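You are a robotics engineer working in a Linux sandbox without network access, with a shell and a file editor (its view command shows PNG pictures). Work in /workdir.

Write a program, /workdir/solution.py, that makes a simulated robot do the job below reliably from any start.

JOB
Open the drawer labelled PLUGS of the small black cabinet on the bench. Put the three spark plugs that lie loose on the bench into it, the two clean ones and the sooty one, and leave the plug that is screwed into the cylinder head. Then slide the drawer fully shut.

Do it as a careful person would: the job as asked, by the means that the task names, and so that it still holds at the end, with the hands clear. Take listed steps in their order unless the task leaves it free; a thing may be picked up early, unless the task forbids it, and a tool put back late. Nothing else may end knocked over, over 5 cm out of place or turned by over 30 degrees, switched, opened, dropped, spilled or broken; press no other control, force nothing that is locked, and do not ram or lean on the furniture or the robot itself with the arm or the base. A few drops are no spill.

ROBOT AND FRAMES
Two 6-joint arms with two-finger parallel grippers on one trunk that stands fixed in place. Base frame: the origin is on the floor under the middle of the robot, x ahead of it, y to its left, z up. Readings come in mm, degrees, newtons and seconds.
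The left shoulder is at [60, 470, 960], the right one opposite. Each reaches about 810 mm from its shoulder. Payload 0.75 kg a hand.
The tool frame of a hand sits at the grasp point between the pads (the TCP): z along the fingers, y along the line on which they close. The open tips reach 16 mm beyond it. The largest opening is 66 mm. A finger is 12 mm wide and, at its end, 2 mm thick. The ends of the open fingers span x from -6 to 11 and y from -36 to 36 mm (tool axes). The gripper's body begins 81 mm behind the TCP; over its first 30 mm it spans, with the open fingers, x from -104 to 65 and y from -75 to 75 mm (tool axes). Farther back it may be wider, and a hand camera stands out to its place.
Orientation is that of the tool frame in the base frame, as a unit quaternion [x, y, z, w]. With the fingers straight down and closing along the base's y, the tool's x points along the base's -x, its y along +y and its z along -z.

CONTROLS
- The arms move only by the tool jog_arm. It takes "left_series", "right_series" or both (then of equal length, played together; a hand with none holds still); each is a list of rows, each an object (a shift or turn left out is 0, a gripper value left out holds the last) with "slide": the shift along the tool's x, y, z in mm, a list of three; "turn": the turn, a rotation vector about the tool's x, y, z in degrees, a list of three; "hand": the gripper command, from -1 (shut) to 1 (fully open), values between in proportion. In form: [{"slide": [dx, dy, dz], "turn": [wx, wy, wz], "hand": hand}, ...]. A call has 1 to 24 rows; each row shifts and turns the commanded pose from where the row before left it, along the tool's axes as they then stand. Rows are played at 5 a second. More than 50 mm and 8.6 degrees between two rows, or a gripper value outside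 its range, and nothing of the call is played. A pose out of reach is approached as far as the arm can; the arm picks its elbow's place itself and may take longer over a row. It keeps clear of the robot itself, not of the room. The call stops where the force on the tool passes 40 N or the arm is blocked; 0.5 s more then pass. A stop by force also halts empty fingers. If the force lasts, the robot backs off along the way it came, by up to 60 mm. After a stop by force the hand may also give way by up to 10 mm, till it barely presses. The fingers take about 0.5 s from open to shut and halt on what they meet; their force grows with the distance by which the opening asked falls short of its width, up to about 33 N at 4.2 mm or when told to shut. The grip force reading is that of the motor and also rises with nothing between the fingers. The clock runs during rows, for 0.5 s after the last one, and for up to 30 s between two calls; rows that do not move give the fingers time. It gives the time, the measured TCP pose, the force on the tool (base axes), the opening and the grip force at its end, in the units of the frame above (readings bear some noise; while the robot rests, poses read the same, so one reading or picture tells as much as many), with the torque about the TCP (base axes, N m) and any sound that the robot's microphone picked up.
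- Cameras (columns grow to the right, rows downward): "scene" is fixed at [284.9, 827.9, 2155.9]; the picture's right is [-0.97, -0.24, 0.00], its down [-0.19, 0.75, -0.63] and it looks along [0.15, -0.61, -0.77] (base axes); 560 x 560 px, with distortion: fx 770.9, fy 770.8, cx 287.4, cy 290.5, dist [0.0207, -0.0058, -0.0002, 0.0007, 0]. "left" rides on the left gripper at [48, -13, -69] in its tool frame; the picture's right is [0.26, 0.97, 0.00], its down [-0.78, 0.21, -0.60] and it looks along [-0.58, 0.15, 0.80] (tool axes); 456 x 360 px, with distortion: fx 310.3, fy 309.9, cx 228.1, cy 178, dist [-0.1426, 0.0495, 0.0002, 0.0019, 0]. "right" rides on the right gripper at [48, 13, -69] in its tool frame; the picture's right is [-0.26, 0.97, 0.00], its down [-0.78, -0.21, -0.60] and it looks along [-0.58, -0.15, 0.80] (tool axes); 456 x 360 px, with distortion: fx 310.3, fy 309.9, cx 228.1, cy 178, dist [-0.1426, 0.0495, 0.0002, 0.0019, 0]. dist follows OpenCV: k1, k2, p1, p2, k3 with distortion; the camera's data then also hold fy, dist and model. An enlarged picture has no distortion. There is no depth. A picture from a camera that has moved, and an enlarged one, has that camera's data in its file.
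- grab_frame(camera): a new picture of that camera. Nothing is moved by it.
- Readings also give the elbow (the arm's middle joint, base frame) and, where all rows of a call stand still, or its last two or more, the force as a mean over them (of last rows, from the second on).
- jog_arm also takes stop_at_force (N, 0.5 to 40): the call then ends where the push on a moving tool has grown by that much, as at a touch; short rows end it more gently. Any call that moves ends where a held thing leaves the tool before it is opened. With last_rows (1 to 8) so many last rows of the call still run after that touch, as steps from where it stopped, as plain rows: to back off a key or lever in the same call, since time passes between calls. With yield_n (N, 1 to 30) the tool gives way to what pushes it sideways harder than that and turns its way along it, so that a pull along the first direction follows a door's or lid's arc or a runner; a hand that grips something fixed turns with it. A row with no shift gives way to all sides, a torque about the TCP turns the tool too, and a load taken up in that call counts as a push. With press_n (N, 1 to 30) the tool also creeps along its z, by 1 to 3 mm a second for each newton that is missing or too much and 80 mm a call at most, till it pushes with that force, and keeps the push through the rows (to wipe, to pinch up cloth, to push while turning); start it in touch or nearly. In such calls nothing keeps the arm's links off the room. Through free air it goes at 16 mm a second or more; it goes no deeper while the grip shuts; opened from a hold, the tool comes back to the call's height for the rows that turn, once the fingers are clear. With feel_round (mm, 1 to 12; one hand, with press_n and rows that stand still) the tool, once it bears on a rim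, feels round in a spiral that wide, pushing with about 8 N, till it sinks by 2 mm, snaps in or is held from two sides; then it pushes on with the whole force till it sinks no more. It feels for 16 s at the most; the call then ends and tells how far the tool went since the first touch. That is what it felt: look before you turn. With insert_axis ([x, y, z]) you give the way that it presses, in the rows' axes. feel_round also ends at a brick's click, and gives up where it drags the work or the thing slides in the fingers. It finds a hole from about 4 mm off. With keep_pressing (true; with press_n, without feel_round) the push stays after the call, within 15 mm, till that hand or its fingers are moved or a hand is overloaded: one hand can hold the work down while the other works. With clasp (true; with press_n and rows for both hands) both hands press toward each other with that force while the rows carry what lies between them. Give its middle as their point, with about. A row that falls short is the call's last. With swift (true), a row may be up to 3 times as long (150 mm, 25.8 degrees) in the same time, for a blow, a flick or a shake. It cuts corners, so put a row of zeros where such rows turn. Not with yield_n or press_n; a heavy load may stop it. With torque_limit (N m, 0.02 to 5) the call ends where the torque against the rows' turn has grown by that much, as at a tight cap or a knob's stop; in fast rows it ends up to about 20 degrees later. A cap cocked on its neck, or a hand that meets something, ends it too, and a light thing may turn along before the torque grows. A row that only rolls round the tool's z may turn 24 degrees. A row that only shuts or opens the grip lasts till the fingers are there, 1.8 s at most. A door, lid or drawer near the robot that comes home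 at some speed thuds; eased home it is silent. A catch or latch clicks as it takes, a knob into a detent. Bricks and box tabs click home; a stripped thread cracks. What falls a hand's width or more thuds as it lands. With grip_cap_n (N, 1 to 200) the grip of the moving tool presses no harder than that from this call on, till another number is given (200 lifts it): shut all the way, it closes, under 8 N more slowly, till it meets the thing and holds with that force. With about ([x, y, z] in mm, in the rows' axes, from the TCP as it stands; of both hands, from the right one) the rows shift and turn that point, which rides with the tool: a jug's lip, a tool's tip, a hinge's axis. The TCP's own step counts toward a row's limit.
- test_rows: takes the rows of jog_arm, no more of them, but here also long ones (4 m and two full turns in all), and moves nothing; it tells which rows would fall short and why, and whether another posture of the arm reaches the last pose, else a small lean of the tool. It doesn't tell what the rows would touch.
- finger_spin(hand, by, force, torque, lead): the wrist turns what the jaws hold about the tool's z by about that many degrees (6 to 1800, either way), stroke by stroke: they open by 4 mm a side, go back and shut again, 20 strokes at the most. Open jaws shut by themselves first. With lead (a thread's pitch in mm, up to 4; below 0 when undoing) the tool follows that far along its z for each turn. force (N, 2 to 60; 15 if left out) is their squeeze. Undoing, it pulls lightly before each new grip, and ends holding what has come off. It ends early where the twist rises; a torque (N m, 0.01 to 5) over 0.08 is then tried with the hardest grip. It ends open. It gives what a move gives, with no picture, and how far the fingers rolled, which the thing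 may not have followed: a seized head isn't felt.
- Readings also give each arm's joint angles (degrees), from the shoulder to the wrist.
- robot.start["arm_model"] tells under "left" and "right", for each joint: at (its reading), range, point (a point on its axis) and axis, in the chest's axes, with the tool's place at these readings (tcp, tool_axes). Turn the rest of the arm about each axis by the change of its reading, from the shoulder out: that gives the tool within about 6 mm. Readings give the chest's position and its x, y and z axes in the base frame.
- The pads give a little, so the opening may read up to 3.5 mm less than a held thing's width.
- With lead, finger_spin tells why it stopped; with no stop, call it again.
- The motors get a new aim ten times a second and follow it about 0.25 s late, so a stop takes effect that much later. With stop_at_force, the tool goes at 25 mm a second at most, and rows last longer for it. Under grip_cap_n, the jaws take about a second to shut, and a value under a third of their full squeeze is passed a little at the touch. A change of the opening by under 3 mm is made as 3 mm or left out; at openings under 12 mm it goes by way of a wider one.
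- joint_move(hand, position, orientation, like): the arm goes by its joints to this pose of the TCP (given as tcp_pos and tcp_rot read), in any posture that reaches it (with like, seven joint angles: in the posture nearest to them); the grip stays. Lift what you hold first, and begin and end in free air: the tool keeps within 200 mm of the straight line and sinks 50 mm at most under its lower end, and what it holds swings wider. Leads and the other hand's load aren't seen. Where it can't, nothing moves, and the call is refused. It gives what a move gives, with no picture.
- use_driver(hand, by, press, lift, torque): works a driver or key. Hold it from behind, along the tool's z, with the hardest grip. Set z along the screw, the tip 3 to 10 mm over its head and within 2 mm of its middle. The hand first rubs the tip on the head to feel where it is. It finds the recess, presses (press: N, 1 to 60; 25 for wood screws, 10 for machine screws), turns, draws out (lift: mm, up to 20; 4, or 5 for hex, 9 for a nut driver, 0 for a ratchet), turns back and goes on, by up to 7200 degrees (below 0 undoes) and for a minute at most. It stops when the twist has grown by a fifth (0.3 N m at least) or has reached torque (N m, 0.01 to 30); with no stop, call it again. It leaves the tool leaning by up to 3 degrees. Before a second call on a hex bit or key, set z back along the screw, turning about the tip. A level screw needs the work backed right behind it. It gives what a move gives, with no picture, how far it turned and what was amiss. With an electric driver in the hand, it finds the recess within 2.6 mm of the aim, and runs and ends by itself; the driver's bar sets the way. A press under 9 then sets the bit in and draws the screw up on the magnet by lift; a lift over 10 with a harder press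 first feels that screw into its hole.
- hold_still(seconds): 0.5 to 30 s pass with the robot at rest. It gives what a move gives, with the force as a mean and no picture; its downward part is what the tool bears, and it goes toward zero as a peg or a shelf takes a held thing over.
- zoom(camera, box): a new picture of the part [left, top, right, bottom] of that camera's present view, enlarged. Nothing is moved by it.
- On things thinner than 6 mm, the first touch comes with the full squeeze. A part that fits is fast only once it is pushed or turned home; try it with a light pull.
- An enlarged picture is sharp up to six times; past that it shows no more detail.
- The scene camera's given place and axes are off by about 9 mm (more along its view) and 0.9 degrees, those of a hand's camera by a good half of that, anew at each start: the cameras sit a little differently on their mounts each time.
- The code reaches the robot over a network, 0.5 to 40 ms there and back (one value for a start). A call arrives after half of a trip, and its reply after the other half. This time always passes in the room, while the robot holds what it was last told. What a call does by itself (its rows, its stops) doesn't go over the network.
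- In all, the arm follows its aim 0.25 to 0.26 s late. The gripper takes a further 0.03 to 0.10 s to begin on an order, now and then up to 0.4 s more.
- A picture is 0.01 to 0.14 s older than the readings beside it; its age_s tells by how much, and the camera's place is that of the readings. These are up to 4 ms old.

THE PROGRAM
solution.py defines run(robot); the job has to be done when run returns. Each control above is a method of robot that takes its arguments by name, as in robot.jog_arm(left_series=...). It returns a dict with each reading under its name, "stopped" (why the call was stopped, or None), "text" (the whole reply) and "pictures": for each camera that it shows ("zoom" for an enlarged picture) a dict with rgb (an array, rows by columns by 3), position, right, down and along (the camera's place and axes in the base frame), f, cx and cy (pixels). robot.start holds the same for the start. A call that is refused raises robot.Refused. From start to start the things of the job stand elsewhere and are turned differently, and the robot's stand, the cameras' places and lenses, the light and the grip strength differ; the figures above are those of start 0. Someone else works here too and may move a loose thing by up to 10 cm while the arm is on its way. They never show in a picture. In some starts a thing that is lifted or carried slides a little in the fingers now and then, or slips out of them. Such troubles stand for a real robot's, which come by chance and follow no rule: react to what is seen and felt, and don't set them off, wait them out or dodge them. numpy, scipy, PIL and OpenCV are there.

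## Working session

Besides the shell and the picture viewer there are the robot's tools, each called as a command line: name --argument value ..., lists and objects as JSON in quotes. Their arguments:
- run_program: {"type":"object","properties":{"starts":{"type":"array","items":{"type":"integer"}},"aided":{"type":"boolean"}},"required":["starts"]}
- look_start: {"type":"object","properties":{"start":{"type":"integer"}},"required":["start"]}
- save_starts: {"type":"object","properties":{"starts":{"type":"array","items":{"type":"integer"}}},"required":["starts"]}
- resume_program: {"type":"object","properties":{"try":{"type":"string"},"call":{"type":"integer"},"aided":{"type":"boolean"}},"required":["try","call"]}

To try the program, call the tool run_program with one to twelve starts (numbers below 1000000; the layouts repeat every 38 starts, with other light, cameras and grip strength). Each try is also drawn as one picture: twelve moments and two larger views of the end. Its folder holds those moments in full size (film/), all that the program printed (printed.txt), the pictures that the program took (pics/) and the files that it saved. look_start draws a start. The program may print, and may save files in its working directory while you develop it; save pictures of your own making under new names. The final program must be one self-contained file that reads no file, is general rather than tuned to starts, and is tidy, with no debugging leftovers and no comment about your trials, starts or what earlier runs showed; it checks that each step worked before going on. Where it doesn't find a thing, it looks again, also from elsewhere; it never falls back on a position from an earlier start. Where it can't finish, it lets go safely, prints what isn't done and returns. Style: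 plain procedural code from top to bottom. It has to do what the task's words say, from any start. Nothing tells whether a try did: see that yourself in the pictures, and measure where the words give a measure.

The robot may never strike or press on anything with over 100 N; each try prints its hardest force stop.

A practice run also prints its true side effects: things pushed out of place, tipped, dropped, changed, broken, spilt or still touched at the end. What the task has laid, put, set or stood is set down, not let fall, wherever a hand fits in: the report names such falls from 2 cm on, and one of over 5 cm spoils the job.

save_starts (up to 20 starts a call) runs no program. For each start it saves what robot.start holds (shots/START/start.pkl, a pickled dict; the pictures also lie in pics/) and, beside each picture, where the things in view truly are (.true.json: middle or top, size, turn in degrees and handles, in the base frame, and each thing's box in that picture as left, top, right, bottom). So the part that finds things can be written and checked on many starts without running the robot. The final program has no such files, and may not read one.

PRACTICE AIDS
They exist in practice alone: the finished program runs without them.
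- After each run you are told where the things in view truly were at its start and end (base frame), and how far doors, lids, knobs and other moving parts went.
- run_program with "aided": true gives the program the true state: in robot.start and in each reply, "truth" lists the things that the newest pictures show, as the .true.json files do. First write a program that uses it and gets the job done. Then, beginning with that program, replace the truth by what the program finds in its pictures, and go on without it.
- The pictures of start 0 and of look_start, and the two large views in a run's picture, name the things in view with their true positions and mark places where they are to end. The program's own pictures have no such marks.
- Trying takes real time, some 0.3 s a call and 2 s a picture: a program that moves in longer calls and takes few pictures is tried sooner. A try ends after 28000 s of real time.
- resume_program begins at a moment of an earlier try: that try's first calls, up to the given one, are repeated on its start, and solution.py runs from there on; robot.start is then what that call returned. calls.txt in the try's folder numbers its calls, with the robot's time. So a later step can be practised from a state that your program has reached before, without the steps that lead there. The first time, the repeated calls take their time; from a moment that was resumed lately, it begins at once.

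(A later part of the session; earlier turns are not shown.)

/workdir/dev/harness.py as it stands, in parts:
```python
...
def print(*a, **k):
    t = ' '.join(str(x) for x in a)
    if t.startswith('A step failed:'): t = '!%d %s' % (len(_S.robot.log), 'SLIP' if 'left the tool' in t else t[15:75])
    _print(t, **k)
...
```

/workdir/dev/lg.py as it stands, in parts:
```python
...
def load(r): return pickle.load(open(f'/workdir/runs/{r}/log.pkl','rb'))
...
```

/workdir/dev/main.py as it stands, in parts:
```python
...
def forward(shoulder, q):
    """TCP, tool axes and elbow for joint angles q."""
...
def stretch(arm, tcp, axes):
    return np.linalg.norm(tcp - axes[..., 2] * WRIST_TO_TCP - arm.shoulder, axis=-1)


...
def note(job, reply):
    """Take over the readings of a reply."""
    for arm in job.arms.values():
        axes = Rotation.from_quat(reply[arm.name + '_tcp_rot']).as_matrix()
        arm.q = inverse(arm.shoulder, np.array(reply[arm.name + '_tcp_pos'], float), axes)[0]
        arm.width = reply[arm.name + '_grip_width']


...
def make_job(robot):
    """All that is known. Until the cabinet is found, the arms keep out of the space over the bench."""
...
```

run_program --starts '[19,20,21,22,23,24,25,26,27,28]' --aided true

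```text
start 19: the program ran to its end; ended at 497 s after 211 calls; force stops 0; side effects: none; picture: runs/021_start19/film.png
truly, at the start (base frame, mm): plugs drawer middle [645.0, 116.0, 1073.0], slid to 0.0 (shut 0.0, open 121.0); spark plug middle [521.0, -213.0, 930.0], turned -6.0 degrees; sooty spark plug middle [579.0, 432.0, 930.0], turned 175.0 degrees; spark plug middle [635.0, 319.0, 930.0], turned 97.0 degrees
truly, at the end (base frame, mm): plugs drawer middle [650.0, 116.0, 1073.0], slid to 0.0 (shut 0.0, open 121.0)
truly, parts that move: plugs drawer slides from 0 (shut) to 121 (open) mm: 0 at the start, 0 to 120.9 on the way, 0 at the end; nuts drawer slides from 0 (shut) to 121 (open) mm: 0 at the start, 0 to 0 on the way, 0 at the end; needles drawer slides from 0 (shut) to 121 (open) mm: 0 at the start, 0 to 0 on the way, 0 at the end; fuses drawer slides from 0 (shut) to 121 (open) mm: 0 at the start, 0 to 0 on the way, 0 at the end; gaskets drawer slides from 0 (shut) to 121 (open) mm: 0 at the start, 0 to 0 on the way, 0 at the end; clips drawer slides from 0 (shut) to 121 (open) mm: 0 at the start, 0 to 0 on the way, 0 at the end; floats drawer slides from 0 (shut) to 121 (open) mm: 0 at the start, 0 to 0 on the way, 0 at the end; springs drawer slides from 0 (shut) to 121 (open) mm: 0 at the start, 0 to 0 on the way, 0 at the end
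[ 581.  116. 1093.]
53 r [ -66 -332] 359 c35 [-106 -120] ok
out 120.5 [-0.  0.]
101 l [-109 -122] 3 c13 IN ok seen 1
121 l [ 59 190] 95 c13 IN ok seen 2
140 l [ 14 314] 175 c9 IN !153 SLIP
160 l [-26 322] 174 c9 IN ok seen 3
out 0.2 [ 6. -0.]

start 20: the program ran to its end; ended at 489 s after 212 calls; force stops 0; side effects: none; picture: runs/021_start20/film.png
truly, at the start (base frame, mm): plugs drawer middle [645.0, 116.0, 1073.0], slid to 0.0 (shut 0.0, open 121.0); spark plug middle [504.0, -219.0, 930.0], turned -66.0 degrees; sooty spark plug middle [515.0, 249.0, 930.0], turned -147.0 degrees; spark plug middle [627.0, 334.0, 930.0], turned 79.0 degrees
truly, at the end (base frame, mm): plugs drawer middle [653.0, 114.0, 1073.0], slid to 0.0 (shut 0.0, open 121.0); spark plug middle [674.0, 121.0, 1072.0], turned -18.0 degrees
truly, parts that move: plugs drawer slides from 0 (shut) to 121 (open) mm: 0 at the start, 0 to 120 on the way, 0 at the end; nuts drawer slides from 0 (shut) to 121 (open) mm: 0 at the start, 0 to 0 on the way, 0 at the end; needles drawer slides from 0 (shut) to 121 (open) mm: 0 at the start, 0 to 0 on the way, 0 at the end; fuses drawer slides from 0 (shut) to 121 (open) mm: 0 at the start, 0 to 0 on the way, 0 at the end; gaskets drawer slides from 0 (shut) to 121 (open) mm: 0 at the start, 0 to 0 on the way, 0 at the end; clips drawer slides from 0 (shut) to 121 (open) mm: 0 at the start, 0 to 0 on the way, 0 at the end; floats drawer slides from 0 (shut) to 121 (open) mm: 0 at the start, 0 to 0 on the way, 0 at the end; springs drawer slides from 0 (shut) to 121 (open) mm: 0 at the start, 0 to 0 on the way, 0 at the end
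[ 580.  116. 1093.]
57 r [ -77 -326] 293 c37 [-106 -120] ok
out 120.2 [-1.  1.]
103 l [-106 -123] 4 c13 IN ok seen 1
125 l [ 46 205] 75 c14 IN ok seen 2
147 l [-51 139] 214 c16 IN !160 SLIP
168 l [-44 114] 201 c24 IN ok seen 3
out 0.5 [ 8. -1.]

start 21: the program ran to its end; ended at 892 s after 372 calls; force stops 12, the hardest at 40 N; side effects: none; picture: runs/021_start21/film.png
truly, at the start (base frame, mm): plugs drawer middle [645.0, -84.0, 1073.0], slid to 0.0 (shut 0.0, open 121.0); spark plug middle [541.0, -295.0, 930.0], turned -112.0 degrees; sooty spark plug middle [544.0, 222.0, 930.0], turned -53.0 degrees; spark plug middle [610.0, 118.0, 930.0], turned 85.0 degrees; nuts drawer middle [645.0, -296.0, 1073.0], slid to 0.0 (shut 0.0, open 121.0); needles drawer middle [645.0, -295.0, 1009.0], slid to 0.0 (shut 0.0, open 121.0); gaskets drawer middle [645.0, -295.0, 945.0], slid to 0.0 (shut 0.0, open 121.0); additive bottle cap middle [740.0, -530.0, 1129.0], turned -90.0 degrees; screwdriver middle [690.0, 426.0, 931.0], turned -90.0 degrees
truly, at the end (base frame, mm): plugs drawer middle [650.0, -82.0, 1073.0], slid to -0.0 (shut 0.0, open 121.0); spark plug middle [627.0, -60.0, 1072.0], turned 35.0 degrees; nuts drawer middle [647.0, -294.0, 1073.0], slid to 0.0 (shut 0.0, open 121.0); needles drawer middle [647.0, -294.0, 1009.0], slid to 0.0 (shut 0.0, open 121.0); gaskets drawer middle [647.0, -294.0, 945.0], slid to 0.0 (shut 0.0, open 121.0); additive bottle cap middle [740.0, -530.0, 1129.0], turned -90.0 degrees
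truly, parts that move: plugs drawer slides from 0 (shut) to 121 (open) mm: 0 at the start, 0 to 120.3 on the way, -0 at the end; nuts drawer slides from 0 (shut) to 121 (open) mm: 0 at the start, 0 to 0 on the way, 0 at the end; needles drawer slides from 0 (shut) to 121 (open) mm: 0 at the start, 0 to 0 on the way, 0 at the end; gaskets drawer slides from 0 (shut) to 121 (open) mm: 0 at the start, 0 to 0 on the way, 0 at the end; fuses drawer slides from 0 (shut) to 121 (open) mm: 0 at the start, 0 to 0 on the way, 0 at the end; clips drawer slides from 0 (shut) to 121 (open) mm: 0 at the start, 0 to 0 on the way, 0 at the end; springs drawer slides from 0 (shut) to 121 (open) mm: 0 at the start, 0 to 0 on the way, 0 at the end; floats drawer slides from 0 (shut) to 121 (open) mm: 0 at the start, 0 to 0 on the way, 0 at the end
[ 579.  -89. 1092.]
44 r [ -29 -200] 247 c33 [ -59 -160] ok
66 l [-38 316] 307 c44 [-106  120] !69 a plug is not where it was
75 l [  2 378] 317 c45 [-106  120] ok
90 l [ 33 190] 83 c71 [-84  40] ok
113 r [-80  34] 176 c29 [ -84 -280] ok
out 119.7 [0. 0.]
154 r [-112  119] 359 c21 IN [stop@160 in row 4 (right hand): the force on the tool passed ]
[stop@161 in row 6 (right hand): the force on the tool passed ]
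[stop@162 in row 8 (right hand): the force on the tool passed ]
!163 the right arm stopped in row 8 (right hand): the force on th
ok
175 r [-113  119] 359 c18 IN [stop@181 in row 5 (right hand): the force on the tool passed ]
[stop@182 in row 10 (right hand): the force on the tool passed]
[stop@183 in row 9 (right hand): the force on the tool passed ]
!184 the right arm stopped in row 9 (right hand): the force on th
[stop@185 in row 4 (right hand): the force on the tool passed ]
[stop@186 in row 7 (right hand): the force on the tool passed ]
[stop@194 in row 5 (right hand): the force on the tool passed ]
ok
199 r [-117  120] 359 c18 IN [stop@210 in row 4 (right hand): the force on the tool passed ]
[stop@211 in row 9 (right hand): the force on the tool passed ]
[stop@212 in row 8 (right hand): the force on the tool passed ]
!213 the right arm stopped in row 8 (right hand): the force on th
ok
224 r [-122  130] 354 c25 IN ok seen 1
253 r [ -60 -160] 179 c10 IN !268 SLIP
278 r [-133 -103] 87 c14 IN ok seen 2
304 r [ -82 -281] 181 c17 IN !313 SLIP
322 r [ -83 -282] 179 c16 IN ok seen 3
out 0.3 [6. 3.]

start 22: the program ran to its end; ended at 392 s after 169 calls; force stops 0; side effects: none; picture: runs/021_start22/film.png
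truly, at the start (base frame, mm): plugs drawer middle [645.0, 116.0, 1073.0], slid to 0.0 (shut 0.0, open 121.0); spark plug middle [456.0, -57.0, 930.0], turned -90.0 degrees; sooty spark plug middle [503.0, 364.0, 930.0], turned 107.0 degrees; spark plug middle [540.0, 240.0, 930.0], turned -134.0 degrees
truly, at the end (base frame, mm): plugs drawer middle [651.0, 114.0, 1073.0], slid to 0.0 (shut 0.0, open 121.0)
truly, parts that move: plugs drawer slides from 0 (shut) to 121 (open) mm: 0 at the start, 0 to 120.8 on the way, 0 at the end; nuts drawer slides from 0 (shut) to 121 (open) mm: 0 at the start, 0 to 0 on the way, 0 at the end; needles drawer slides from 0 (shut) to 121 (open) mm: 0 at the start, 0 to 0 on the way, 0 at the end; fuses drawer slides from 0 (shut) to 121 (open) mm: 0 at the start, 0 to 0 on the way, 0 at the end; gaskets drawer slides from 0 (shut) to 121 (open) mm: 0 at the start, 0 to 0 on the way, 0 at the end; clips drawer slides from 0 (shut) to 121 (open) mm: 0 at the start, 0 to 0 on the way, 0 at the end; floats drawer slides from 0 (shut) to 121 (open) mm: 0 at the start, 0 to 0 on the way, 0 at the end; springs drawer slides from 0 (shut) to 121 (open) mm: 0 at the start, 0 to 0 on the way, 0 at the end
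[ 576.  121. 1094.]
out 120.4 [-0.  0.]
73 l [-120 -161] 271 c16 IN ok seen 1
95 l [-28 132] 226 c17 IN ok seen 2
121 l [-71 235] 108 c11 IN ok seen 3
out 0.2 [ 5. -2.]

start 23: the program ran to its end; ended at 625 s after 266 calls; force stops 0; side effects: none; picture: runs/021_start23/film.png
truly, at the start (base frame, mm): plugs drawer middle [645.0, -84.0, 1073.0], slid to 0.0 (shut 0.0, open 121.0); spark plug middle [512.0, -344.0, 930.0], turned -128.0 degrees; sooty spark plug middle [500.0, 167.0, 930.0], turned 76.0 degrees; spark plug middle [651.0, 141.0, 930.0], turned 24.0 degrees; nuts drawer middle [645.0, -296.0, 1073.0], slid to 0.0 (shut 0.0, open 121.0); needles drawer middle [645.0, -295.0, 1009.0], slid to 0.0 (shut 0.0, open 121.0); nut middle [687.0, -315.0, 1067.0], turned -86.0 degrees; gaskets drawer middle [645.0, -295.0, 945.0], slid to 0.0 (shut 0.0, open 121.0); additive bottle cap middle [740.0, -530.0, 1129.0], turned -90.0 degrees; screwdriver middle [690.0, 426.0, 931.0], turned -90.0 degrees
truly, at the end (base frame, mm): plugs drawer middle [651.0, -83.0, 1073.0], slid to -0.0 (shut 0.0, open 121.0); spark plug middle [661.0, -87.0, 1072.0], turned 28.0 degrees; nuts drawer middle [648.0, -295.0, 1073.0], slid to 0.0 (shut 0.0, open 121.0); needles drawer middle [648.0, -295.0, 1009.0], slid to 0.0 (shut 0.0, open 121.0); additive bottle cap middle [740.0, -530.0, 1129.0], turned -90.0 degrees; gaskets drawer middle [648.0, -295.0, 945.0], slid to 0.0 (shut 0.0, open 121.0)
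truly, parts that move: plugs drawer slides from 0 (shut) to 121 (open) mm: 0 at the start, 0 to 116.9 on the way, -0 at the end; nuts drawer slides from 0 (shut) to 121 (open) mm: 0 at the start, 0 to 0 on the way, 0 at the end; needles drawer slides from 0 (shut) to 121 (open) mm: 0 at the start, 0 to 0 on the way, 0 at the end; gaskets drawer slides from 0 (shut) to 121 (open) mm: 0 at the start, 0 to 0 on the way, 0 at the end; fuses drawer slides from 0 (shut) to 121 (open) mm: 0 at the start, 0 to 0 on the way, 0 at the end; clips drawer slides from 0 (shut) to 121 (open) mm: -0 at the start, -0 to -0 on the way, 0 at the end; springs drawer slides from 0 (shut) to 121 (open) mm: 0 at the start, 0 to 0 on the way, 0 at the end; floats drawer slides from 0 (shut) to 121 (open) mm: 0 at the start, 0 to 0 on the way, 0 at the end
[ 575.  -90. 1093.]
44 l [-82 240] 75 c45 [-85 164] ok
62 r [-83 161] 199 c31 [ -87 -112] ok
83 l [ 62 223] 19 c53 [-106  120] ok
out 117.8 [-2. -1.]
131 r [-108  122] 0 c17 IN !134 a plug is not where it was
142 l [-36 133] 357 c43 [-103  122] ok
170 r [-106  120] 1 c19 IN ok seen 1
194 r [ -57 -248] 234 c14 IN ok seen 2
219 r [ -86 -111] 224 c22 IN ok seen 3
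out 0.1 [7. 2.]

start 24: the program ran to its end; ended at 568 s after 226 calls; force stops 0; side effects: none; picture: runs/021_start24/film.png
truly, at the start (base frame, mm): plugs drawer middle [645.0, -134.0, 1073.0], slid to 0.0 (shut 0.0, open 121.0); spark plug middle [506.0, -314.0, 930.0], turned 72.0 degrees; sooty spark plug middle [522.0, 161.0, 930.0], turned -162.0 degrees; spark plug middle [568.0, -27.0, 930.0], turned -151.0 degrees; nuts drawer middle [645.0, -346.0, 1073.0], slid to 0.0 (shut 0.0, open 121.0); needles drawer middle [645.0, -345.0, 1009.0], slid to 0.0 (shut 0.0, open 121.0); nut middle [687.0, -365.0, 1067.0], turned -86.0 degrees; nut middle [687.0, -330.0, 1067.0], turned -91.0 degrees; fuses drawer middle [645.0, -240.0, 1073.0], slid to 0.0 (shut 0.0, open 121.0); gaskets drawer middle [645.0, -345.0, 945.0], slid to 0.0 (shut 0.0, open 121.0); nut middle [716.0, -361.0, 1067.0], turned -91.0 degrees; clips drawer middle [645.0, -239.0, 1009.0], slid to 0.0 (shut 0.0, open 121.0); nut middle [716.0, -330.0, 1067.0], turned -90.0 degrees
truly, at the end (base frame, mm): plugs drawer middle [648.0, -133.0, 1073.0], slid to 0.0 (shut 0.0, open 121.0); sooty spark plug middle [625.0, -115.0, 1072.0], turned -163.0 degrees; spark plug middle [634.0, -42.0, 930.0], turned -144.0 degrees; nuts drawer middle [647.0, -345.0, 1073.0], slid to 0.0 (shut 0.0, open 121.0); needles drawer middle [647.0, -345.0, 1009.0], slid to 0.0 (shut 0.0, open 121.0); nut middle [688.0, -365.0, 1067.0], turned -87.0 degrees; nut middle [689.0, -330.0, 1067.0], turned -91.0 degrees; gaskets drawer middle [647.0, -345.0, 945.0], slid to 0.0 (shut 0.0, open 121.0); fuses drawer middle [647.0, -239.0, 1073.0], slid to 0.0 (shut 0.0, open 121.0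); nut middle [718.0, -362.0, 1067.0], turned -91.0 degrees; clips drawer middle [647.0, -239.0, 1009.0], slid to 0.0 (shut 0.0, open 121.0); nut middle [718.0, -330.0, 1067.0], turned -90.0 degrees
truly, parts that move: plugs drawer slides from 0 (shut) to 121 (open) mm: 0 at the start, 0 to 115.4 on the way, 0 at the end; nuts drawer slides from 0 (shut) to 121 (open) mm: 0 at the start, 0 to 0 on the way, 0 at the end; needles drawer slides from 0 (shut) to 121 (open) mm: 0 at the start, 0 to 0 on the way, 0 at the end; fuses drawer slides from 0 (shut) to 121 (open) mm: 0 at the start, 0 to 0 on the way, 0 at the end; gaskets drawer slides from 0 (shut) to 121 (open) mm: 0 at the start, 0 to 0 on the way, 0 at the end; clips drawer slides from 0 (shut) to 121 (open) mm: 0 at the start, 0 to 0 on the way, 0 at the end; springs drawer slides from 0 (shut) to 121 (open) mm: 0 at the start, 0 to 0 on the way, 0 at the end; jets drawer slides from 0 (shut) to 121 (open) mm: 0 at the start, 0 to 0 on the way, 0 at the end
[ 578. -134. 1093.]
46 l [-40 300] 201 c34 [-85 204] ok
69 r [  2 112] 211 c35 [ -60 -316] !73 a plug is not where it was
out 114.7 [-3. -2.]
102 r [ -74 -190] 73 c15 IN ok seen 1
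129 r [-80 204] 201 c18 IN ok seen 2
!147 a plug cannot be reached
!148 a plug cannot be reached
!149 a plug cannot be reached
!150 a plug cannot be reached
!151 a plug cannot be reached
!152 a plug cannot be reached
!153 a plug cannot be reached
!154 a plug cannot be reached
!155 a plug cannot be reached
!156 a plug cannot be reached
!157 a plug cannot be reached
!158 a plug cannot be reached
!159 a plug cannot be reached
!160 a plug cannot be reached
!161 a plug cannot be reached
!162 a plug cannot be reached
!163 a plug cannot be reached
!164 a plug cannot be reached
!165 a plug cannot be reached
!166 a plug cannot be reached
!167 a plug cannot be reached
!168 a plug cannot be reached
!169 a plug cannot be reached
!170 a plug cannot be reached
!171 a plug cannot be reached
!172 a plug cannot be reached
!173 a plug cannot be reached
!174 a plug cannot be reached
!175 a plug cannot be reached
!176 a plug cannot be reached
!177 a plug cannot be reached
!178 a plug cannot be reached
!179 a plug cannot be reached
!180 a plug cannot be reached
!181 a plug cannot be reached
!182 a plug cannot be reached
!183 a plug cannot be reached
!184 a plug cannot be reached
!185 a plug cannot be reached
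!186 a plug cannot be reached
!187 a plug cannot be reached
!188 a plug cannot be reached
!189 a plug cannot be reached
!190 a plug cannot be reached
!191 a plug cannot be reached
!192 a plug cannot be reached
!193 a plug cannot be reached
!194 a plug cannot be reached
!195 a plug cannot be reached
!196 a plug cannot be reached
!197 a plug cannot be reached
!198 a plug cannot be reached
!199 a plug cannot be reached
seen 2
out -0.2 [4. 1.]
Not done: only 2 of 3 plugs are in the drawer.

start 25: the program ran to its end; ended at 498 s after 210 calls; force stops 0; side effects: none; picture: runs/021_start25/film.png
truly, at the start (base frame, mm): plugs drawer middle [645.0, 116.0, 1073.0], slid to 0.0 (shut 0.0, open 121.0); spark plug middle [652.0, -209.0, 930.0], turned -85.0 degrees; sooty spark plug middle [616.0, 341.0, 930.0], turned -105.0 degrees; spark plug middle [496.0, 203.0, 930.0], turned -77.0 degrees
truly, at the end (base frame, mm): plugs drawer middle [650.0, 116.0, 1073.0], slid to -0.0 (shut 0.0, open 121.0); spark plug middle [674.0, 118.0, 1072.0], turned 122.0 degrees
truly, parts that move: plugs drawer slides from 0 (shut) to 121 (open) mm: 0 at the start, 0 to 119 on the way, -0 at the end; nuts drawer slides from 0 (shut) to 121 (open) mm: 0 at the start, 0 to 0 on the way, 0 at the end; needles drawer slides from 0 (shut) to 121 (open) mm: 0 at the start, 0 to 0 on the way, 0 at the end; fuses drawer slides from 0 (shut) to 121 (open) mm: 0 at the start, 0 to 0 on the way, 0 at the end; gaskets drawer slides from 0 (shut) to 121 (open) mm: 0 at the start, 0 to 0 on the way, 0 at the end; clips drawer slides from 0 (shut) to 121 (open) mm: 0 at the start, 0 to 0 on the way, 0 at the end; floats drawer slides from 0 (shut) to 121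 (open) mm: 0 at the start, 0 to 0 on the way, 0 at the end; springs drawer slides from 0 (shut) to 121 (open) mm: 0 at the start, 0 to 0 on the way, 0 at the end
[ 576.  112. 1092.]
60 r [  74 -313] 274 c56 [ -85 -204] !63 a plug is not where it was
69 r [  -2 -354] 274 c36 [ -84 -120] ok
out 118.5 [-1. -0.]
116 l [ -82 -121] 175 c16 IN ok seen 1
143 l [-85 100] 285 c12 IN ok seen 2
164 l [ 43 237] 254 c15 IN ok seen 3
out 0.8 [6. 1.]

start 26: the program ran to its end; ended at 664 s after 280 calls; force stops 0; side effects: none; picture: runs/021_start26/film.png
truly, at the start (base frame, mm): plugs drawer middle [645.0, -84.0, 1073.0], slid to 0.0 (shut 0.0, open 121.0); spark plug middle [571.0, -425.0, 930.0], turned -18.0 degrees; sooty spark plug middle [493.0, 264.0, 930.0], turned 117.0 degrees; spark plug middle [650.0, 85.0, 930.0], turned 57.0 degrees; nuts drawer middle [645.0, -296.0, 1073.0], slid to 0.0 (shut 0.0, open 121.0); needles drawer middle [645.0, -295.0, 1009.0], slid to 0.0 (shut 0.0, open 121.0); nut middle [687.0, -280.0, 1067.0], turned -91.0 degrees; gaskets drawer middle [645.0, -295.0, 945.0], slid to 0.0 (shut 0.0, open 121.0); additive bottle cap middle [740.0, -530.0, 1129.0], turned -90.0 degrees; fuses drawer middle [645.0, -190.0, 1073.0], slid to 0.0 (shut 0.0, open 121.0); screwdriver middle [690.0, 426.0, 931.0], turned -90.0 degrees
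truly, at the end (base frame, mm): plugs drawer middle [651.0, -83.0, 1073.0], slid to 0.0 (shut 0.0, open 121.0); spark plug middle [641.0, -77.0, 1072.0], turned 8.0 degrees; nuts drawer middle [648.0, -295.0, 1073.0], slid to 0.0 (shut 0.0, open 121.0); needles drawer middle [648.0, -295.0, 1009.0], slid to 0.0 (shut 0.0, open 121.0); nut middle [690.0, -280.0, 1067.0], turned -91.0 degrees; gaskets drawer middle [648.0, -295.0, 945.0], slid to 0.0 (shut 0.0, open 121.0); additive bottle cap middle [740.0, -530.0, 1129.0], turned -90.0 degrees; fuses drawer middle [649.0, -189.0, 1073.0], slid to 0.0 (shut 0.0, open 121.0)
truly, parts that move: plugs drawer slides from 0 (shut) to 121 (open) mm: 0 at the start, 0 to 114.9 on the way, 0 at the end; nuts drawer slides from 0 (shut) to 121 (open) mm: 0 at the start, 0 to 0 on the way, 0 at the end; needles drawer slides from 0 (shut) to 121 (open) mm: 0 at the start, 0 to 0 on the way, 0 at the end; gaskets drawer slides from 0 (shut) to 121 (open) mm: 0 at the start, 0 to 0 on the way, 0 at the end; fuses drawer slides from 0 (shut) to 121 (open) mm: 0 at the start, 0 to 0 on the way, 0 at the end; clips drawer slides from 0 (shut) to 121 (open) mm: 0 at the start, 0 to 0 on the way, 0 at the end; springs drawer slides from 0 (shut) to 121 (open) mm: 0 at the start, 0 to 0 on the way, 0 at the end; floats drawer slides from 0 (shut) to 121 (open) mm: 0 at the start, 0 to 0 on the way, 0 at the end
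[ 587.  -69. 1089.]
62 l [-80 336] 118 c49 [-84  80] ok
86 r [-87  82] 181 c32 [ -84 -160] ok
113 l [ 66 159] 60 c114 [-84  80] ok
136 r [-79  79] 179 c41 [ -87 -408] ok
out 115.1 [-3. -2.]
181 r [ -24 -339] 345 c16 IN ok seen 1
203 r [ -80 -158] 182 c11 IN ok seen 2
231 r [ -83 -411] 133 c15 IN ok seen 3
out 0.2 [8. 2.]

start 27: the program ran to its end; ended at 560 s after 235 calls; force stops 0; side effects: none; picture: runs/021_start27/film.png
truly, at the start (base frame, mm): plugs drawer middle [645.0, -84.0, 1073.0], slid to 0.0 (shut 0.0, open 121.0); spark plug middle [539.0, -420.0, 930.0], turned -134.0 degrees; sooty spark plug middle [594.0, 276.0, 930.0], turned 125.0 degrees; spark plug middle [454.0, 79.0, 930.0], turned -99.0 degrees; nuts drawer middle [645.0, -296.0, 1073.0], slid to -0.0 (shut 0.0, open 121.0); needles drawer middle [645.0, -295.0, 1009.0], slid to 0.0 (shut 0.0, open 121.0); gaskets drawer middle [645.0, -295.0, 945.0], slid to 0.0 (shut 0.0, open 121.0); additive bottle cap middle [740.0, -530.0, 1129.0], turned -90.0 degrees; screwdriver middle [690.0, 426.0, 931.0], turned -90.0 degrees
truly, at the end (base frame, mm): plugs drawer middle [648.0, -82.0, 1073.0], slid to 0.0 (shut 0.0, open 121.0); sooty spark plug middle [658.0, -57.0, 1072.0], turned -8.0 degrees; nuts drawer middle [645.0, -294.0, 1073.0], slid to 0.0 (shut 0.0, open 121.0); needles drawer middle [645.0, -294.0, 1009.0], slid to 0.0 (shut 0.0, open 121.0); gaskets drawer middle [645.0, -294.0, 945.0], slid to 0.0 (shut 0.0, open 121.0); additive bottle cap middle [740.0, -530.0, 1129.0], turned -90.0 degrees
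truly, parts that move: plugs drawer slides from 0 (shut) to 121 (open) mm: 0 at the start, 0 to 119.6 on the way, 0 at the end; nuts drawer slides from 0 (shut) to 121 (open) mm: -0 at the start, -0 to -0 on the way, 0 at the end; needles drawer slides from 0 (shut) to 121 (open) mm: 0 at the start, 0 to 0 on the way, 0 at the end; gaskets drawer slides from 0 (shut) to 121 (open) mm: 0 at the start, 0 to 0 on the way, 0 at the end; fuses drawer slides from 0 (shut) to 121 (open) mm: 0 at the start, 0 to 0 on the way, 0 at the end; clips drawer slides from 0 (shut) to 121 (open) mm: 0 at the start, 0 to 0 on the way, 0 at the end; springs drawer slides from 0 (shut) to 121 (open) mm: 0 at the start, 0 to 0 on the way, 0 at the end; floats drawer slides from 0 (shut) to 121 (open) mm: 0 at the start, 0 to 0 on the way, 0 at the end
[ 579.  -82. 1093.]
47 r [-123  173] 263 c32 [ -91 -110] ok
66 l [ 21 349] 124 c53 [-84  80] ok
93 r [-82  77] 180 c36 [ -84 -240] ok
out 119.7 [-2. -0.]
139 r [ -89 -105] 249 c9 IN ok seen 1
164 r [ -83 -240] 180 c8 IN ok seen 2
189 r [ -27 -327] 227 c12 IN ok seen 3
out -0.2 [3. 2.]

start 28: the program ran to its end; ended at 595 s after 248 calls; force stops 0; side effects: none; picture: runs/021_start28/film.png
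truly, at the start (base frame, mm): plugs drawer middle [645.0, 116.0, 1073.0], slid to 0.0 (shut 0.0, open 121.0); spark plug middle [572.0, -220.0, 930.0], turned 144.0 degrees; sooty spark plug middle [504.0, 403.0, 930.0], turned 130.0 degrees; spark plug middle [633.0, 336.0, 930.0], turned 50.0 degrees
truly, at the end (base frame, mm): plugs drawer middle [651.0, 114.0, 1073.0], slid to 0.0 (shut 0.0, open 121.0); spark plug middle [674.0, 121.0, 1072.0], turned 112.0 degrees
truly, parts that move: plugs drawer slides from 0 (shut) to 121 (open) mm: 0 at the start, 0 to 119.3 on the way, 0 at the end; nuts drawer slides from 0 (shut) to 121 (open) mm: 0 at the start, 0 to 0 on the way, 0 at the end; needles drawer slides from 0 (shut) to 121 (open) mm: 0 at the start, 0 to 0 on the way, 0 at the end; fuses drawer slides from 0 (shut) to 121 (open) mm: 0 at the start, 0 to 0 on the way, 0 at the end; gaskets drawer slides from 0 (shut) to 121 (open) mm: 0 at the start, 0 to 0 on the way, 0 at the end; clips drawer slides from 0 (shut) to 121 (open) mm: 0 at the start, 0 to 0 on the way, 0 at the end; floats drawer slides from 0 (shut) to 121 (open) mm: 0 at the start, 0 to 0 on the way, 0 at the end; springs drawer slides from 0 (shut) to 121 (open) mm: 0 at the start, 0 to 0 on the way, 0 at the end
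[ 575.  123. 1093.]
54 r [   6 -343] 143 c43 [ -84 -120] ok
out 118.9 [-0.  1.]
97 l [ -79 -120] 183 c15 IN ok seen 1
121 l [ 47 210] 48 c12 IN ok seen 2
145 l [-65 276] 131 c17 IN ok seen 2
seen 2
out 0.6 [ 6. -2.]
```

View /workdir/runs/021_start24/film.png

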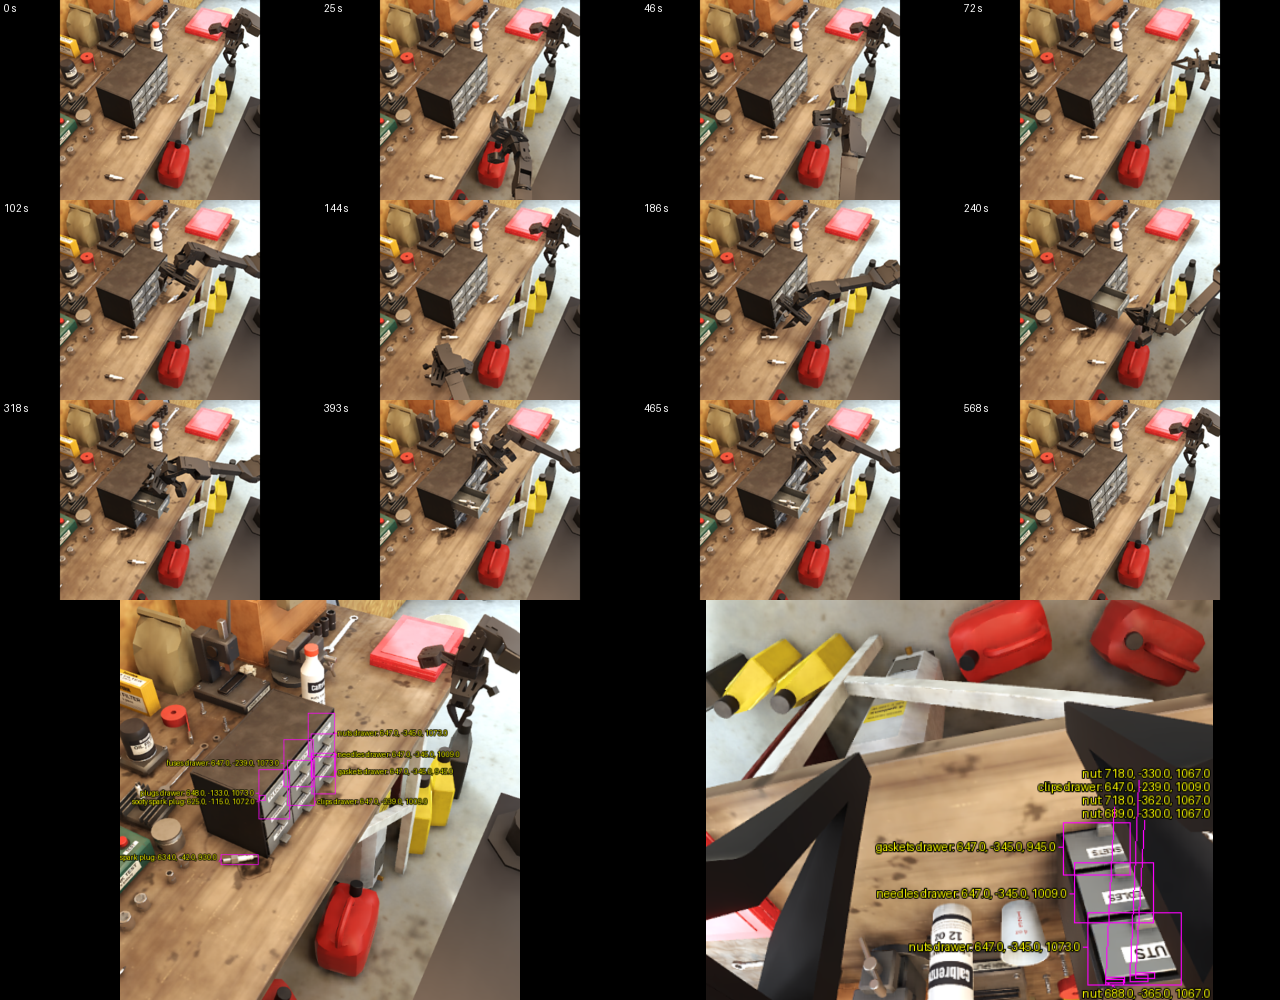

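```bash
cd /workdir/dev; cat lib.py; cat lg.py; cat t22.py; cat t29.py; python lg.py 021_start21 154 166 d
```

```text
import pickle,sys
exec(compile(open('/workdir/dev/main.py').read(),'/workdir/dev/main.py','exec'))
np.set_printoptions(suppress=True,linewidth=170,precision=2)
def sheet(ims,cols,name='a',scale=1):
    ims=[i[:,:,::-1] for i in ims]; ims+= [ims[0]*0]*(-len(ims)%cols)
    im=np.vstack([np.hstack(ims[i:i+cols]) for i in range(0,len(ims),cols)])
    cv2.imwrite(f'/workdir/tmp/{name}.png',cv2.resize(im,None,fx=scale,fy=scale,interpolation=cv2.INTER_AREA if scale<1 else cv2.INTER_CUBIC))
def plane(v,org,ea,eb,ra,rb,S,tick=10,gamma=.7):
    a,b=np.meshgrid(np.arange(ra[0],ra[1],1/S),np.arange(rb[0],rb[1],1/S))
    px=project(v,np.array(org)+a[...,None]*np.array(ea)+b[...,None]*np.array(eb)).astype(np.float32)
    im=np.uint8(255*(cv2.remap(v.rgb,px[...,0],px[...,1],cv2.INTER_CUBIC)/255.)**gamma)
    ov=im.copy()
    for t in range(-300,300,tick):
        x=int((t-ra[0])*S); y=int((t-rb[0])*S); col=(0,255,0) if t==0 else (0,130,255)
        cv2.line(ov,(x,0),(x,2000),col,1); cv2.line(ov,(0,y),(2000,y),col,1)
    im=cv2.addWeighted(im,.6,ov,.4,0)
    for t in range(-300,300,tick*2):
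        cv2.putText(im,str(t),(int((t-ra[0])*S)+2,12),0,.38,(255,255,0)); cv2.putText(im,str(t),(2,int((t-rb[0])*S)-2),0,.38,(255,255,0))
    return im
def fake_job(x,y,out=116.):
    st=pickle.load(open('/workdir/shots/0/start.pkl','rb'))
    job=make_job(SimpleNamespace(start=st)); job.keep_out=CLUTTER_BOX; job.cabinet=np.array([x,y,1092.3,0.]); job.out=out; job.cabinet_home=job.cabinet[:2]
    return job
def load_views(run):
    vs,cab,arms=pickle.load(open(f'/workdir/runs/{run}/views.pkl','rb'))
    arms={n:SimpleNamespace(**a) for n,a in arms.items()}
    out=[]
    for tag,d in vs:
        v=SimpleNamespace(**d); v.arm=arms[v.arm]; v.tag=tag; out.append(v)
    job=SimpleNamespace(cabinet=cab,arms=arms,cell=(0,0),out=0.,keep_out=CLUTTER_BOX)
    return job,out
import pickle,sys,numpy as np
np.set_printoptions(suppress=True,linewidth=200,precision=1)
def load(r): return pickle.load(open(f'/workdir/runs/{r}/log.pkl','rb'))
def show(r,a,b,what='plug'):
    log=load(r)
    for i in range(a,min(b,len(log))):
        n,kw,d=log[i]
        if n!='jog_arm': print(i,n); continue
        h='left' if 'left_series' in kw else 'right'; rows=kw[h+'_series']
        T=d.get('truth',[]); p=np.array(d[h+'_tcp_pos'])
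        if what=='plug':
            t=min([t for t in T if t['name'].endswith('spark plug')],key=lambda t:np.linalg.norm(t['centre']-p)); x=(t['centre'],t['yaw'],t['tilt'])
        else:
            x=[(t['centre'][:2],t.get('yaw'),t.get('now')) for t in T if t['name'] in('plugs drawer','black parts cabinet')]
        print(i,h[0],len(rows),'%.1f'%d['t'],p.round(),np.array(d[h+'_ft_force']).round(),d[h+'_grip_width'],x,(d['stopped'] or '')[8:45])
if __name__=='__main__': show(sys.argv[1],int(sys.argv[2]),int(sys.argv[3]),*sys.argv[4:])
from lib import *
import glob,os,sys
ims=[]
runs=[os.path.basename(os.path.dirname(p)) for p in sorted(glob.glob('/workdir/runs/%s*/views.pkl'%sys.argv[1]))]

for r in runs:
    job,vs=load_views(r)
    for i,v in enumerate(vs):
        if v.tag!='drawer': continue
        job.cabinet=v.cab; job.out=v.out
        middle = from_cabinet(job.cabinet, label_place(job.cell, job.out) + [62, 0, DRAWER_FLOOR + PLUG_HEIGHT])
        P=plugs_in_view(job, v, middle[:2] - [60, 48], middle[:2] + [75, 48], middle[2])
        print(r,i,sum(t['centre'][2]>1000 for t in v.truth),[round(float(p.score),2) for p in P])
        im=v.rgb.copy()
        for p in P:
            e=project(v,plug_ends(p)).astype(int); cv2.line(im,tuple(e[0]),tuple(e[2]),(0,255,0),1); cv2.circle(im,tuple(e[0]),3,(255,255,0),1)
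        c=project(v,middle).astype(int); im=np.pad(im,((120,120),(120,120),(0,0)))[c[1]:c[1]+240,c[0]:c[0]+240]
        ims.append(im)
sheet(ims[:30],6,'a')
"""map of infeasible plug poses"""
from lib import *
for x,y in ((575,116),(575,-84),(625,-84),(575,-34),(625,-134),(575,-184))[int(sys.argv[1])::2]:
    job=fake_job(x,y,0.); job.spots=relay_spots(job)
    goals=destinations(job,SimpleNamespace(place=job.cabinet[:3]))
    print('cabinet',x,y)
    ys=np.arange(440,-541,-20.)-y
    for px in (130,100,70,40,10,-20,-35,-50,-80,-110,-140):
        row=''
        yaws=np.radians(np.arange(0,360,45)+7.)
        for py in ys:
            c=from_cabinet(job.cabinet,[px,py,BENCH_Z+PLUG_HEIGHT]); places=c-11*heading(yaws)
            ok=plug_room(job,places,heading(yaws),furniture(job,0))>0
            if not ok.any(): row+='#'; continue
            best=np.full(8,np.inf)
            for n,arm in job.arms.items():
                if abs(c[1]-arm.shoulder[1])>620: continue
                cost,q=bench_grasps(job,arm,places,yaws,0.,[],TWISTED)
                for g in goals[n]:
                    if not g.final: best=np.minimum(best,cost[:,g.kind]+g.cost)
            k=(np.isinf(best)&ok).sum(); row+='.' if k==0 else str(k)
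        print('%4d'%px,row,flush=True)
154 r 3 432.0 [ 392.   20. 1057.] [-3. -7.  0.] 34.1 [([525.0, -83.0], None, 120.2), ([665.0, -190.0], -90.0, None)] 
155 r 15 435.7 [447.  30. 988.] [-16. -27.  -8.] 34.1 [([525.0, -83.0], None, 120.2), ([665.0, -190.0], -90.0, None)] 
156 grab_frame
157 r 6 437.4 [474.  35. 946.] [-15. -23.  -3.] 34.1 [([525.0, -83.0], None, 120.2), ([665.0, -190.0], -90.0, None)] 
158 r 5 439.0 [481.  37. 939.] [-19. -31.  -5.] 34.1 [([525.0, -83.0], None, 120.2), ([665.0, -190.0], -90.0, None)] 
159 r 3 440.3 [482.  36. 940.] [-19. -29.   0.] 10.9 [([525.0, -83.0], None, 120.2), ([665.0, -190.0], -90.0, None)] 
160 r 7 441.6 [479.  36. 943.] [-10. -15.  -2.] 10.9 [([525.0, -83.0], None, 120.2), ([665.0, -190.0], -90.0, None)] in row 4 (right hand): the force on t
161 r 14 443.1 [479.  36. 949.] [ 6. 10.  4.] 10.9 [([525.0, -83.0], None, 120.2), ([665.0, -190.0], -90.0, None)] in row 6 (right hand): the force on t
162 r 23 445.2 [478.  35. 947.] [ 6. 11.  3.] 10.9 [([525.0, -83.0], None, 120.2), ([665.0, -190.0], -90.0, None)] in row 8 (right hand): the force on t
163 hold_still
164 r 10 449.2 [ 445.   27. 1005.] [19. 29.  4.] 10.9 [([525.0, -83.0], None, 120.2), ([665.0, -190.0], -90.0, None)] 
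165 r 5 451.5 [ 462.   31. 1005.] [-17. -27.  -7.] 10.9 [([525.0, -83.0], None, 120.2), ([665.0, -190.0], -90.0, None)] 
```

```bash
cd /workdir/dev; cat > t31.py <<'E'
from lib import *
import glob,os
rows=[]
for p in sorted(glob.glob('/workdir/runs/02[01]*/log.pkl')):
    log=pickle.load(open(p,'rb')); job=make_job(SimpleNamespace(start=log[0][2]))
    mx=[]
    for i,(n,kw,d) in enumerate(log):
        if n!='jog_arm': continue
        h='left' if 'left_series' in kw else 'right'
        arm=job.arms[h]; note(job,d)
        s=stretch(arm,*forward(arm.shoulder,arm.q)[:2]); f=np.linalg.norm(d[h+'_ft_force'])
        rows.append((s,f,bool(d['stopped'] and 'force' in d['stopped'])))
        mx.append((f,s,i,h[0]))
        if 'start21' in p and 150<i<235: print(i,h[0],round(s),round(f),np.degrees(arm.q).round(),(d['stopped'] or '')[8:70])
    print(p[14:26],[(round(f),round(s),i,h) for f,s,i,h in sorted(mx)[-3:]], 'max stretch',round(max(m[1] for m in mx)))
r=np.array(rows)
for a in range(520,605,5):
    m=(r[:,0]>=a)&(r[:,0]<a+5)
    if m.any(): print(a,m.sum(),np.percentile(r[m,1],[50,90,100]).round(),r[m,2].sum())
E
python t31.py; sed -i 's/middle\[2\])$/middle[2], 16)/' t22.py; python t22.py 021_start28
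```

```text
020_start10/ [(30, 582, 122, 'l'), (31, 587, 7, 'l'), (31, 584, 30, 'r')] max stretch 587
020_start11/ [(32, 591, 145, 'l'), (32, 575, 80, 'r'), (33, 571, 75, 'r')] max stretch 594
020_start13/ [(30, 576, 114, 'l'), (30, 562, 75, 'r'), (32, 571, 109, 'l')] max stretch 592
020_start14/ [(34, 587, 73, 'l'), (34, 592, 187, 'r'), (35, 591, 218, 'r')] max stretch 594
020_start15/ [(30, 590, 221, 'r'), (30, 557, 123, 'r'), (30, 570, 193, 'r')] max stretch 590
020_start16/ [(30, 586, 173, 'l'), (30, 583, 29, 'r'), (30, 593, 162, 'l')] max stretch 595
020_start17/ [(32, 586, 104, 'l'), (34, 589, 96, 'l'), (37, 589, 99, 'l')] max stretch 593
020_start18/ [(32, 589, 225, 'r'), (33, 578, 193, 'l'), (35, 582, 168, 'r')] max stretch 595
020_start8/l [(32, 574, 130, 'l'), (33, 593, 24, 'r'), (34, 584, 164, 'l')] max stretch 593
020_start9/l [(34, 586, 7, 'l'), (35, 593, 125, 'l'), (36, 593, 156, 'l')] max stretch 595
021_start19/ [(31, 588, 45, 'l'), (31, 566, 110, 'l'), (31, 585, 180, 'l')] max stretch 595
021_start20/ [(32, 583, 20, 'l'), (32, 583, 133, 'l'), (33, 584, 134, 'l')] max stretch 594
152 r 516 23 [  66.   22.   75.  -42.   49. -162.] 
154 r 517 8 [  66.   22.   74.  -42.   50. -163.] 
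155 r 584 32 [  60.   44.   42.  -28.   71. -113.] 
157 r 588 28 [  58.   50.   39.  -28.   68. -115.] 
158 r 592 37 [  58.   53.   36.  -27.   68. -115.] 
159 r 592 35 [  58.   53.   35.  -27.   68. -116.] 
160 r 592 18 [  58.   52.   36.  -27.   69. -116.] in row 4 (right hand): the force on the tool passed its limit 
161 r 590 12 [  58.   51.   37.  -27.   68. -115.] in row 6 (right hand): the force on the tool passed its limit 
162 r 590 13 [  58.   51.   37.  -27.   68. -115.] in row 8 (right hand): the force on the tool passed its limit 
164 r 582 35 [  60.   42.   43.  -28.   71. -114.] 
165 r 584 32 [  59.   43.   42.  -28.   68. -115.] 
166 r 585 34 [  59.   45.   42.  -27.   68. -115.] 
167 r 589 35 [  58.   50.   38.  -28.   67. -115.] 
168 r 589 8 [  58.   51.   38.  -27.   68. -115.] 
169 r 591 27 [  58.   52.   37.  -27.   68. -116.] 
170 r 591 9 [  58.   52.   37.  -27.   68. -116.] 
171 r 583 36 [  60.   44.   43.  -27.   72. -114.] 
172 r 583 35 [  60.   44.   43.  -28.   72. -114.] 
173 r 591 36 [  65.   42.   37.  -35.   79. -147.] 
175 r 592 36 [  65.   43.   36.  -35.   80. -147.] 
176 r 586 13 [  60.   45.   41.  -28.   72. -115.] 
178 r 593 36 [  58.   53.   35.  -27.   70. -116.] 
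179 r 594 25 [  57.   53.   34.  -27.   68. -116.] 
180 r 594 35 [  57.   54.   34.  -27.   68. -116.] 
181 r 591 38 [  58.   51.   36.  -27.   68. -116.] in row 5 (right hand): the force on the tool passed its limit 
182 r 590 11 [  58.   49.   37.  -27.   69. -116.] in row 10 (right hand): the force on the tool passed its limit
183 r 590 5 [  58.   48.   38.  -27.   68. -116.] in row 9 (right hand): the force on the tool passed its limit 
185 r 588 9 [  58.   47.   39.  -27.   68. -115.] in row 4 (right hand): the force on the tool passed its limit 
186 r 585 27 [  59.   46.   42.  -28.   67. -114.] in row 7 (right hand): the force on the tool passed its limit 
187 r 577 37 [  61.   42.   47.  -29.   66. -112.] 
188 r 564 24 [  63.   38.   54.  -31.   65. -107.] 
189 r 589 26 [  58.   45.   38.  -27.   69. -116.] 
190 r 589 8 [  58.   46.   38.  -27.   69. -117.] 
191 r 593 37 [  57.   52.   35.  -27.   69. -116.] 
192 r 594 36 [  57.   54.   34.  -27.   69. -116.] 
193 r 594 23 [  57.   53.   34.  -27.   69. -116.] 
194 r 591 35 [  58.   51.   37.  -27.   69. -116.] in row 5 (right hand): the force on the tool passed its limit 
195 r 585 37 [  60.   44.   42.  -28.   70. -114.] 
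196 r 584 15 [  60.   44.   42.  -28.   71. -114.] 
197 r 582 7 [  72.   43.   43.  -54.   82. -104.] 
199 r 582 19 [  73.   43.   43.  -55.   82. -104.] 
200 r 585 9 [  60.   44.   41.  -28.   71. -114.] 
201 r 585 4 [  60.   44.   42.  -28.   71. -114.] 
203 r 591 34 [  58.   51.   37.  -27.   69. -115.] 
204 r 592 37 [  58.   52.   36.  -27.   69. -116.] 
205 r 591 17 [  58.   52.   37.  -27.   69. -115.] 
206 r 591 9 [  58.   51.   37.  -27.   69. -115.] 
207 r 594 36 [  58.   53.   34.  -27.   69. -116.] 
208 r 592 32 [  58.   53.   35.  -28.   68. -115.] 
209 r 592 32 [  58.   53.   36.  -28.   68. -115.] 
210 r 591 15 [  58.   52.   37.  -28.   68. -116.] in row 4 (right hand): the force on the tool passed its limit 
211 r 591 36 [  58.   50.   37.  -27.   69. -116.] in row 9 (right hand): the force on the tool passed its limit 
212 r 590 21 [  58.   50.   37.  -27.   68. -115.] in row 8 (right hand): the force on the tool passed its limit 
214 r 582 36 [  61.   41.   44.  -28.   71. -114.] 
215 r 585 37 [  59.   44.   41.  -27.   68. -116.] 
216 r 587 35 [  59.   45.   40.  -28.   68. -116.] 
217 r 592 38 [  58.   52.   36.  -27.   68. -115.] 
218 r 592 21 [  58.   53.   35.  -27.   69. -116.] 
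219 r 593 11 [  58.   53.   35.  -27.   69. -116.] 
220 r 584 38 [  60.   45.   42.  -28.   72. -115.] 
221 r 584 8 [  60.   44.   42.  -28.   72. -114.] 
222 r 582 7 [  74.   45.   43.  -58.   84. -102.] 
224 r 582 5 [  74.   45.   43.  -58.   84. -102.] 
225 r 572 35 [  59.   41.   50.  -25.   64. -123.] 
227 r 580 32 [  57.   47.   45.  -23.   61. -124.] 
228 r 583 35 [  57.   48.   43.  -24.   62. -124.] 
229 r 581 39 [  57.   48.   44.  -24.   61. -123.] 
230 r 581 16 [  57.   48.   44.  -24.   62. -124.] 
231 r 581 6 [  57.   47.   44.  -23.   61. -124.] 
232 r 582 10 [  57.   48.   43.  -24.   62. -124.] 
233 r 582 13 [  57.   48.   44.  -24.   62. -124.] 
234 r 583 33 [  57.   49.   43.  -24.   61. -124.] 
021_start21/ [(38, 584, 220, 'r'), (38, 592, 217, 'r'), (39, 581, 229, 'r')] max stretch 594
021_start22/ [(30, 570, 89, 'l'), (30, 573, 98, 'l'), (34, 592, 7, 'l')] max stretch 594
021_start23/ [(34, 592, 16, 'l'), (34, 580, 178, 'r'), (35, 591, 176, 'r')] max stretch 592
021_start24/ [(29, 590, 127, 'r'), (31, 587, 200, 'r'), (33, 593, 20, 'l')] max stretch 593
021_start25/ [(35, 594, 158, 'l'), (37, 589, 129, 'l'), (37, 585, 167, 'l')] max stretch 595
021_start26/ [(33, 590, 118, 'l'), (33, 595, 244, 'r'), (38, 585, 120, 'l')] max stretch 595
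021_start27/ [(34, 586, 200, 'r'), (34, 570, 81, 'l'), (36, 597, 16, 'l')] max stretch 597
021_start28/ [(33, 585, 110, 'l'), (33, 588, 139, 'l'), (33, 583, 115, 'l')] max stretch 589
520 57 [12. 23. 28.] 0.0
525 56 [19. 24. 26.] 0.0
530 98 [19. 25. 29.] 0.0
535 90 [21. 26. 28.] 0.0
540 91 [21. 26. 29.] 0.0
545 123 [21. 27. 30.] 0.0
550 128 [23. 28. 32.] 0.0
555 190 [22. 28. 31.] 0.0
560 246 [22. 28. 32.] 0.0
565 154 [24. 29. 34.] 0.0
570 123 [25. 30. 35.] 0.0
575 123 [27. 31. 37.] 0.0
580 160 [27. 33. 39.] 1.0
585 122 [26. 34. 37.] 2.0
590 109 [29. 36. 38.] 9.0
595 3 [34. 35. 36.] 0.0
021_start28 8 1 [1.33]
021_start28 11 2 [1.5]
021_start28 12 2 [1.39, 1.36]
021_start28 15 3 [1.4, 1.32]
021_start28 16 3 [1.38, 1.33]
021_start28 17 3 [1.35, 1.29]
021_start28 37 3 [1.34, 1.31]
021_start28 38 3 [1.51, 1.4]
021_start28 39 3 [1.36, 1.33]
```

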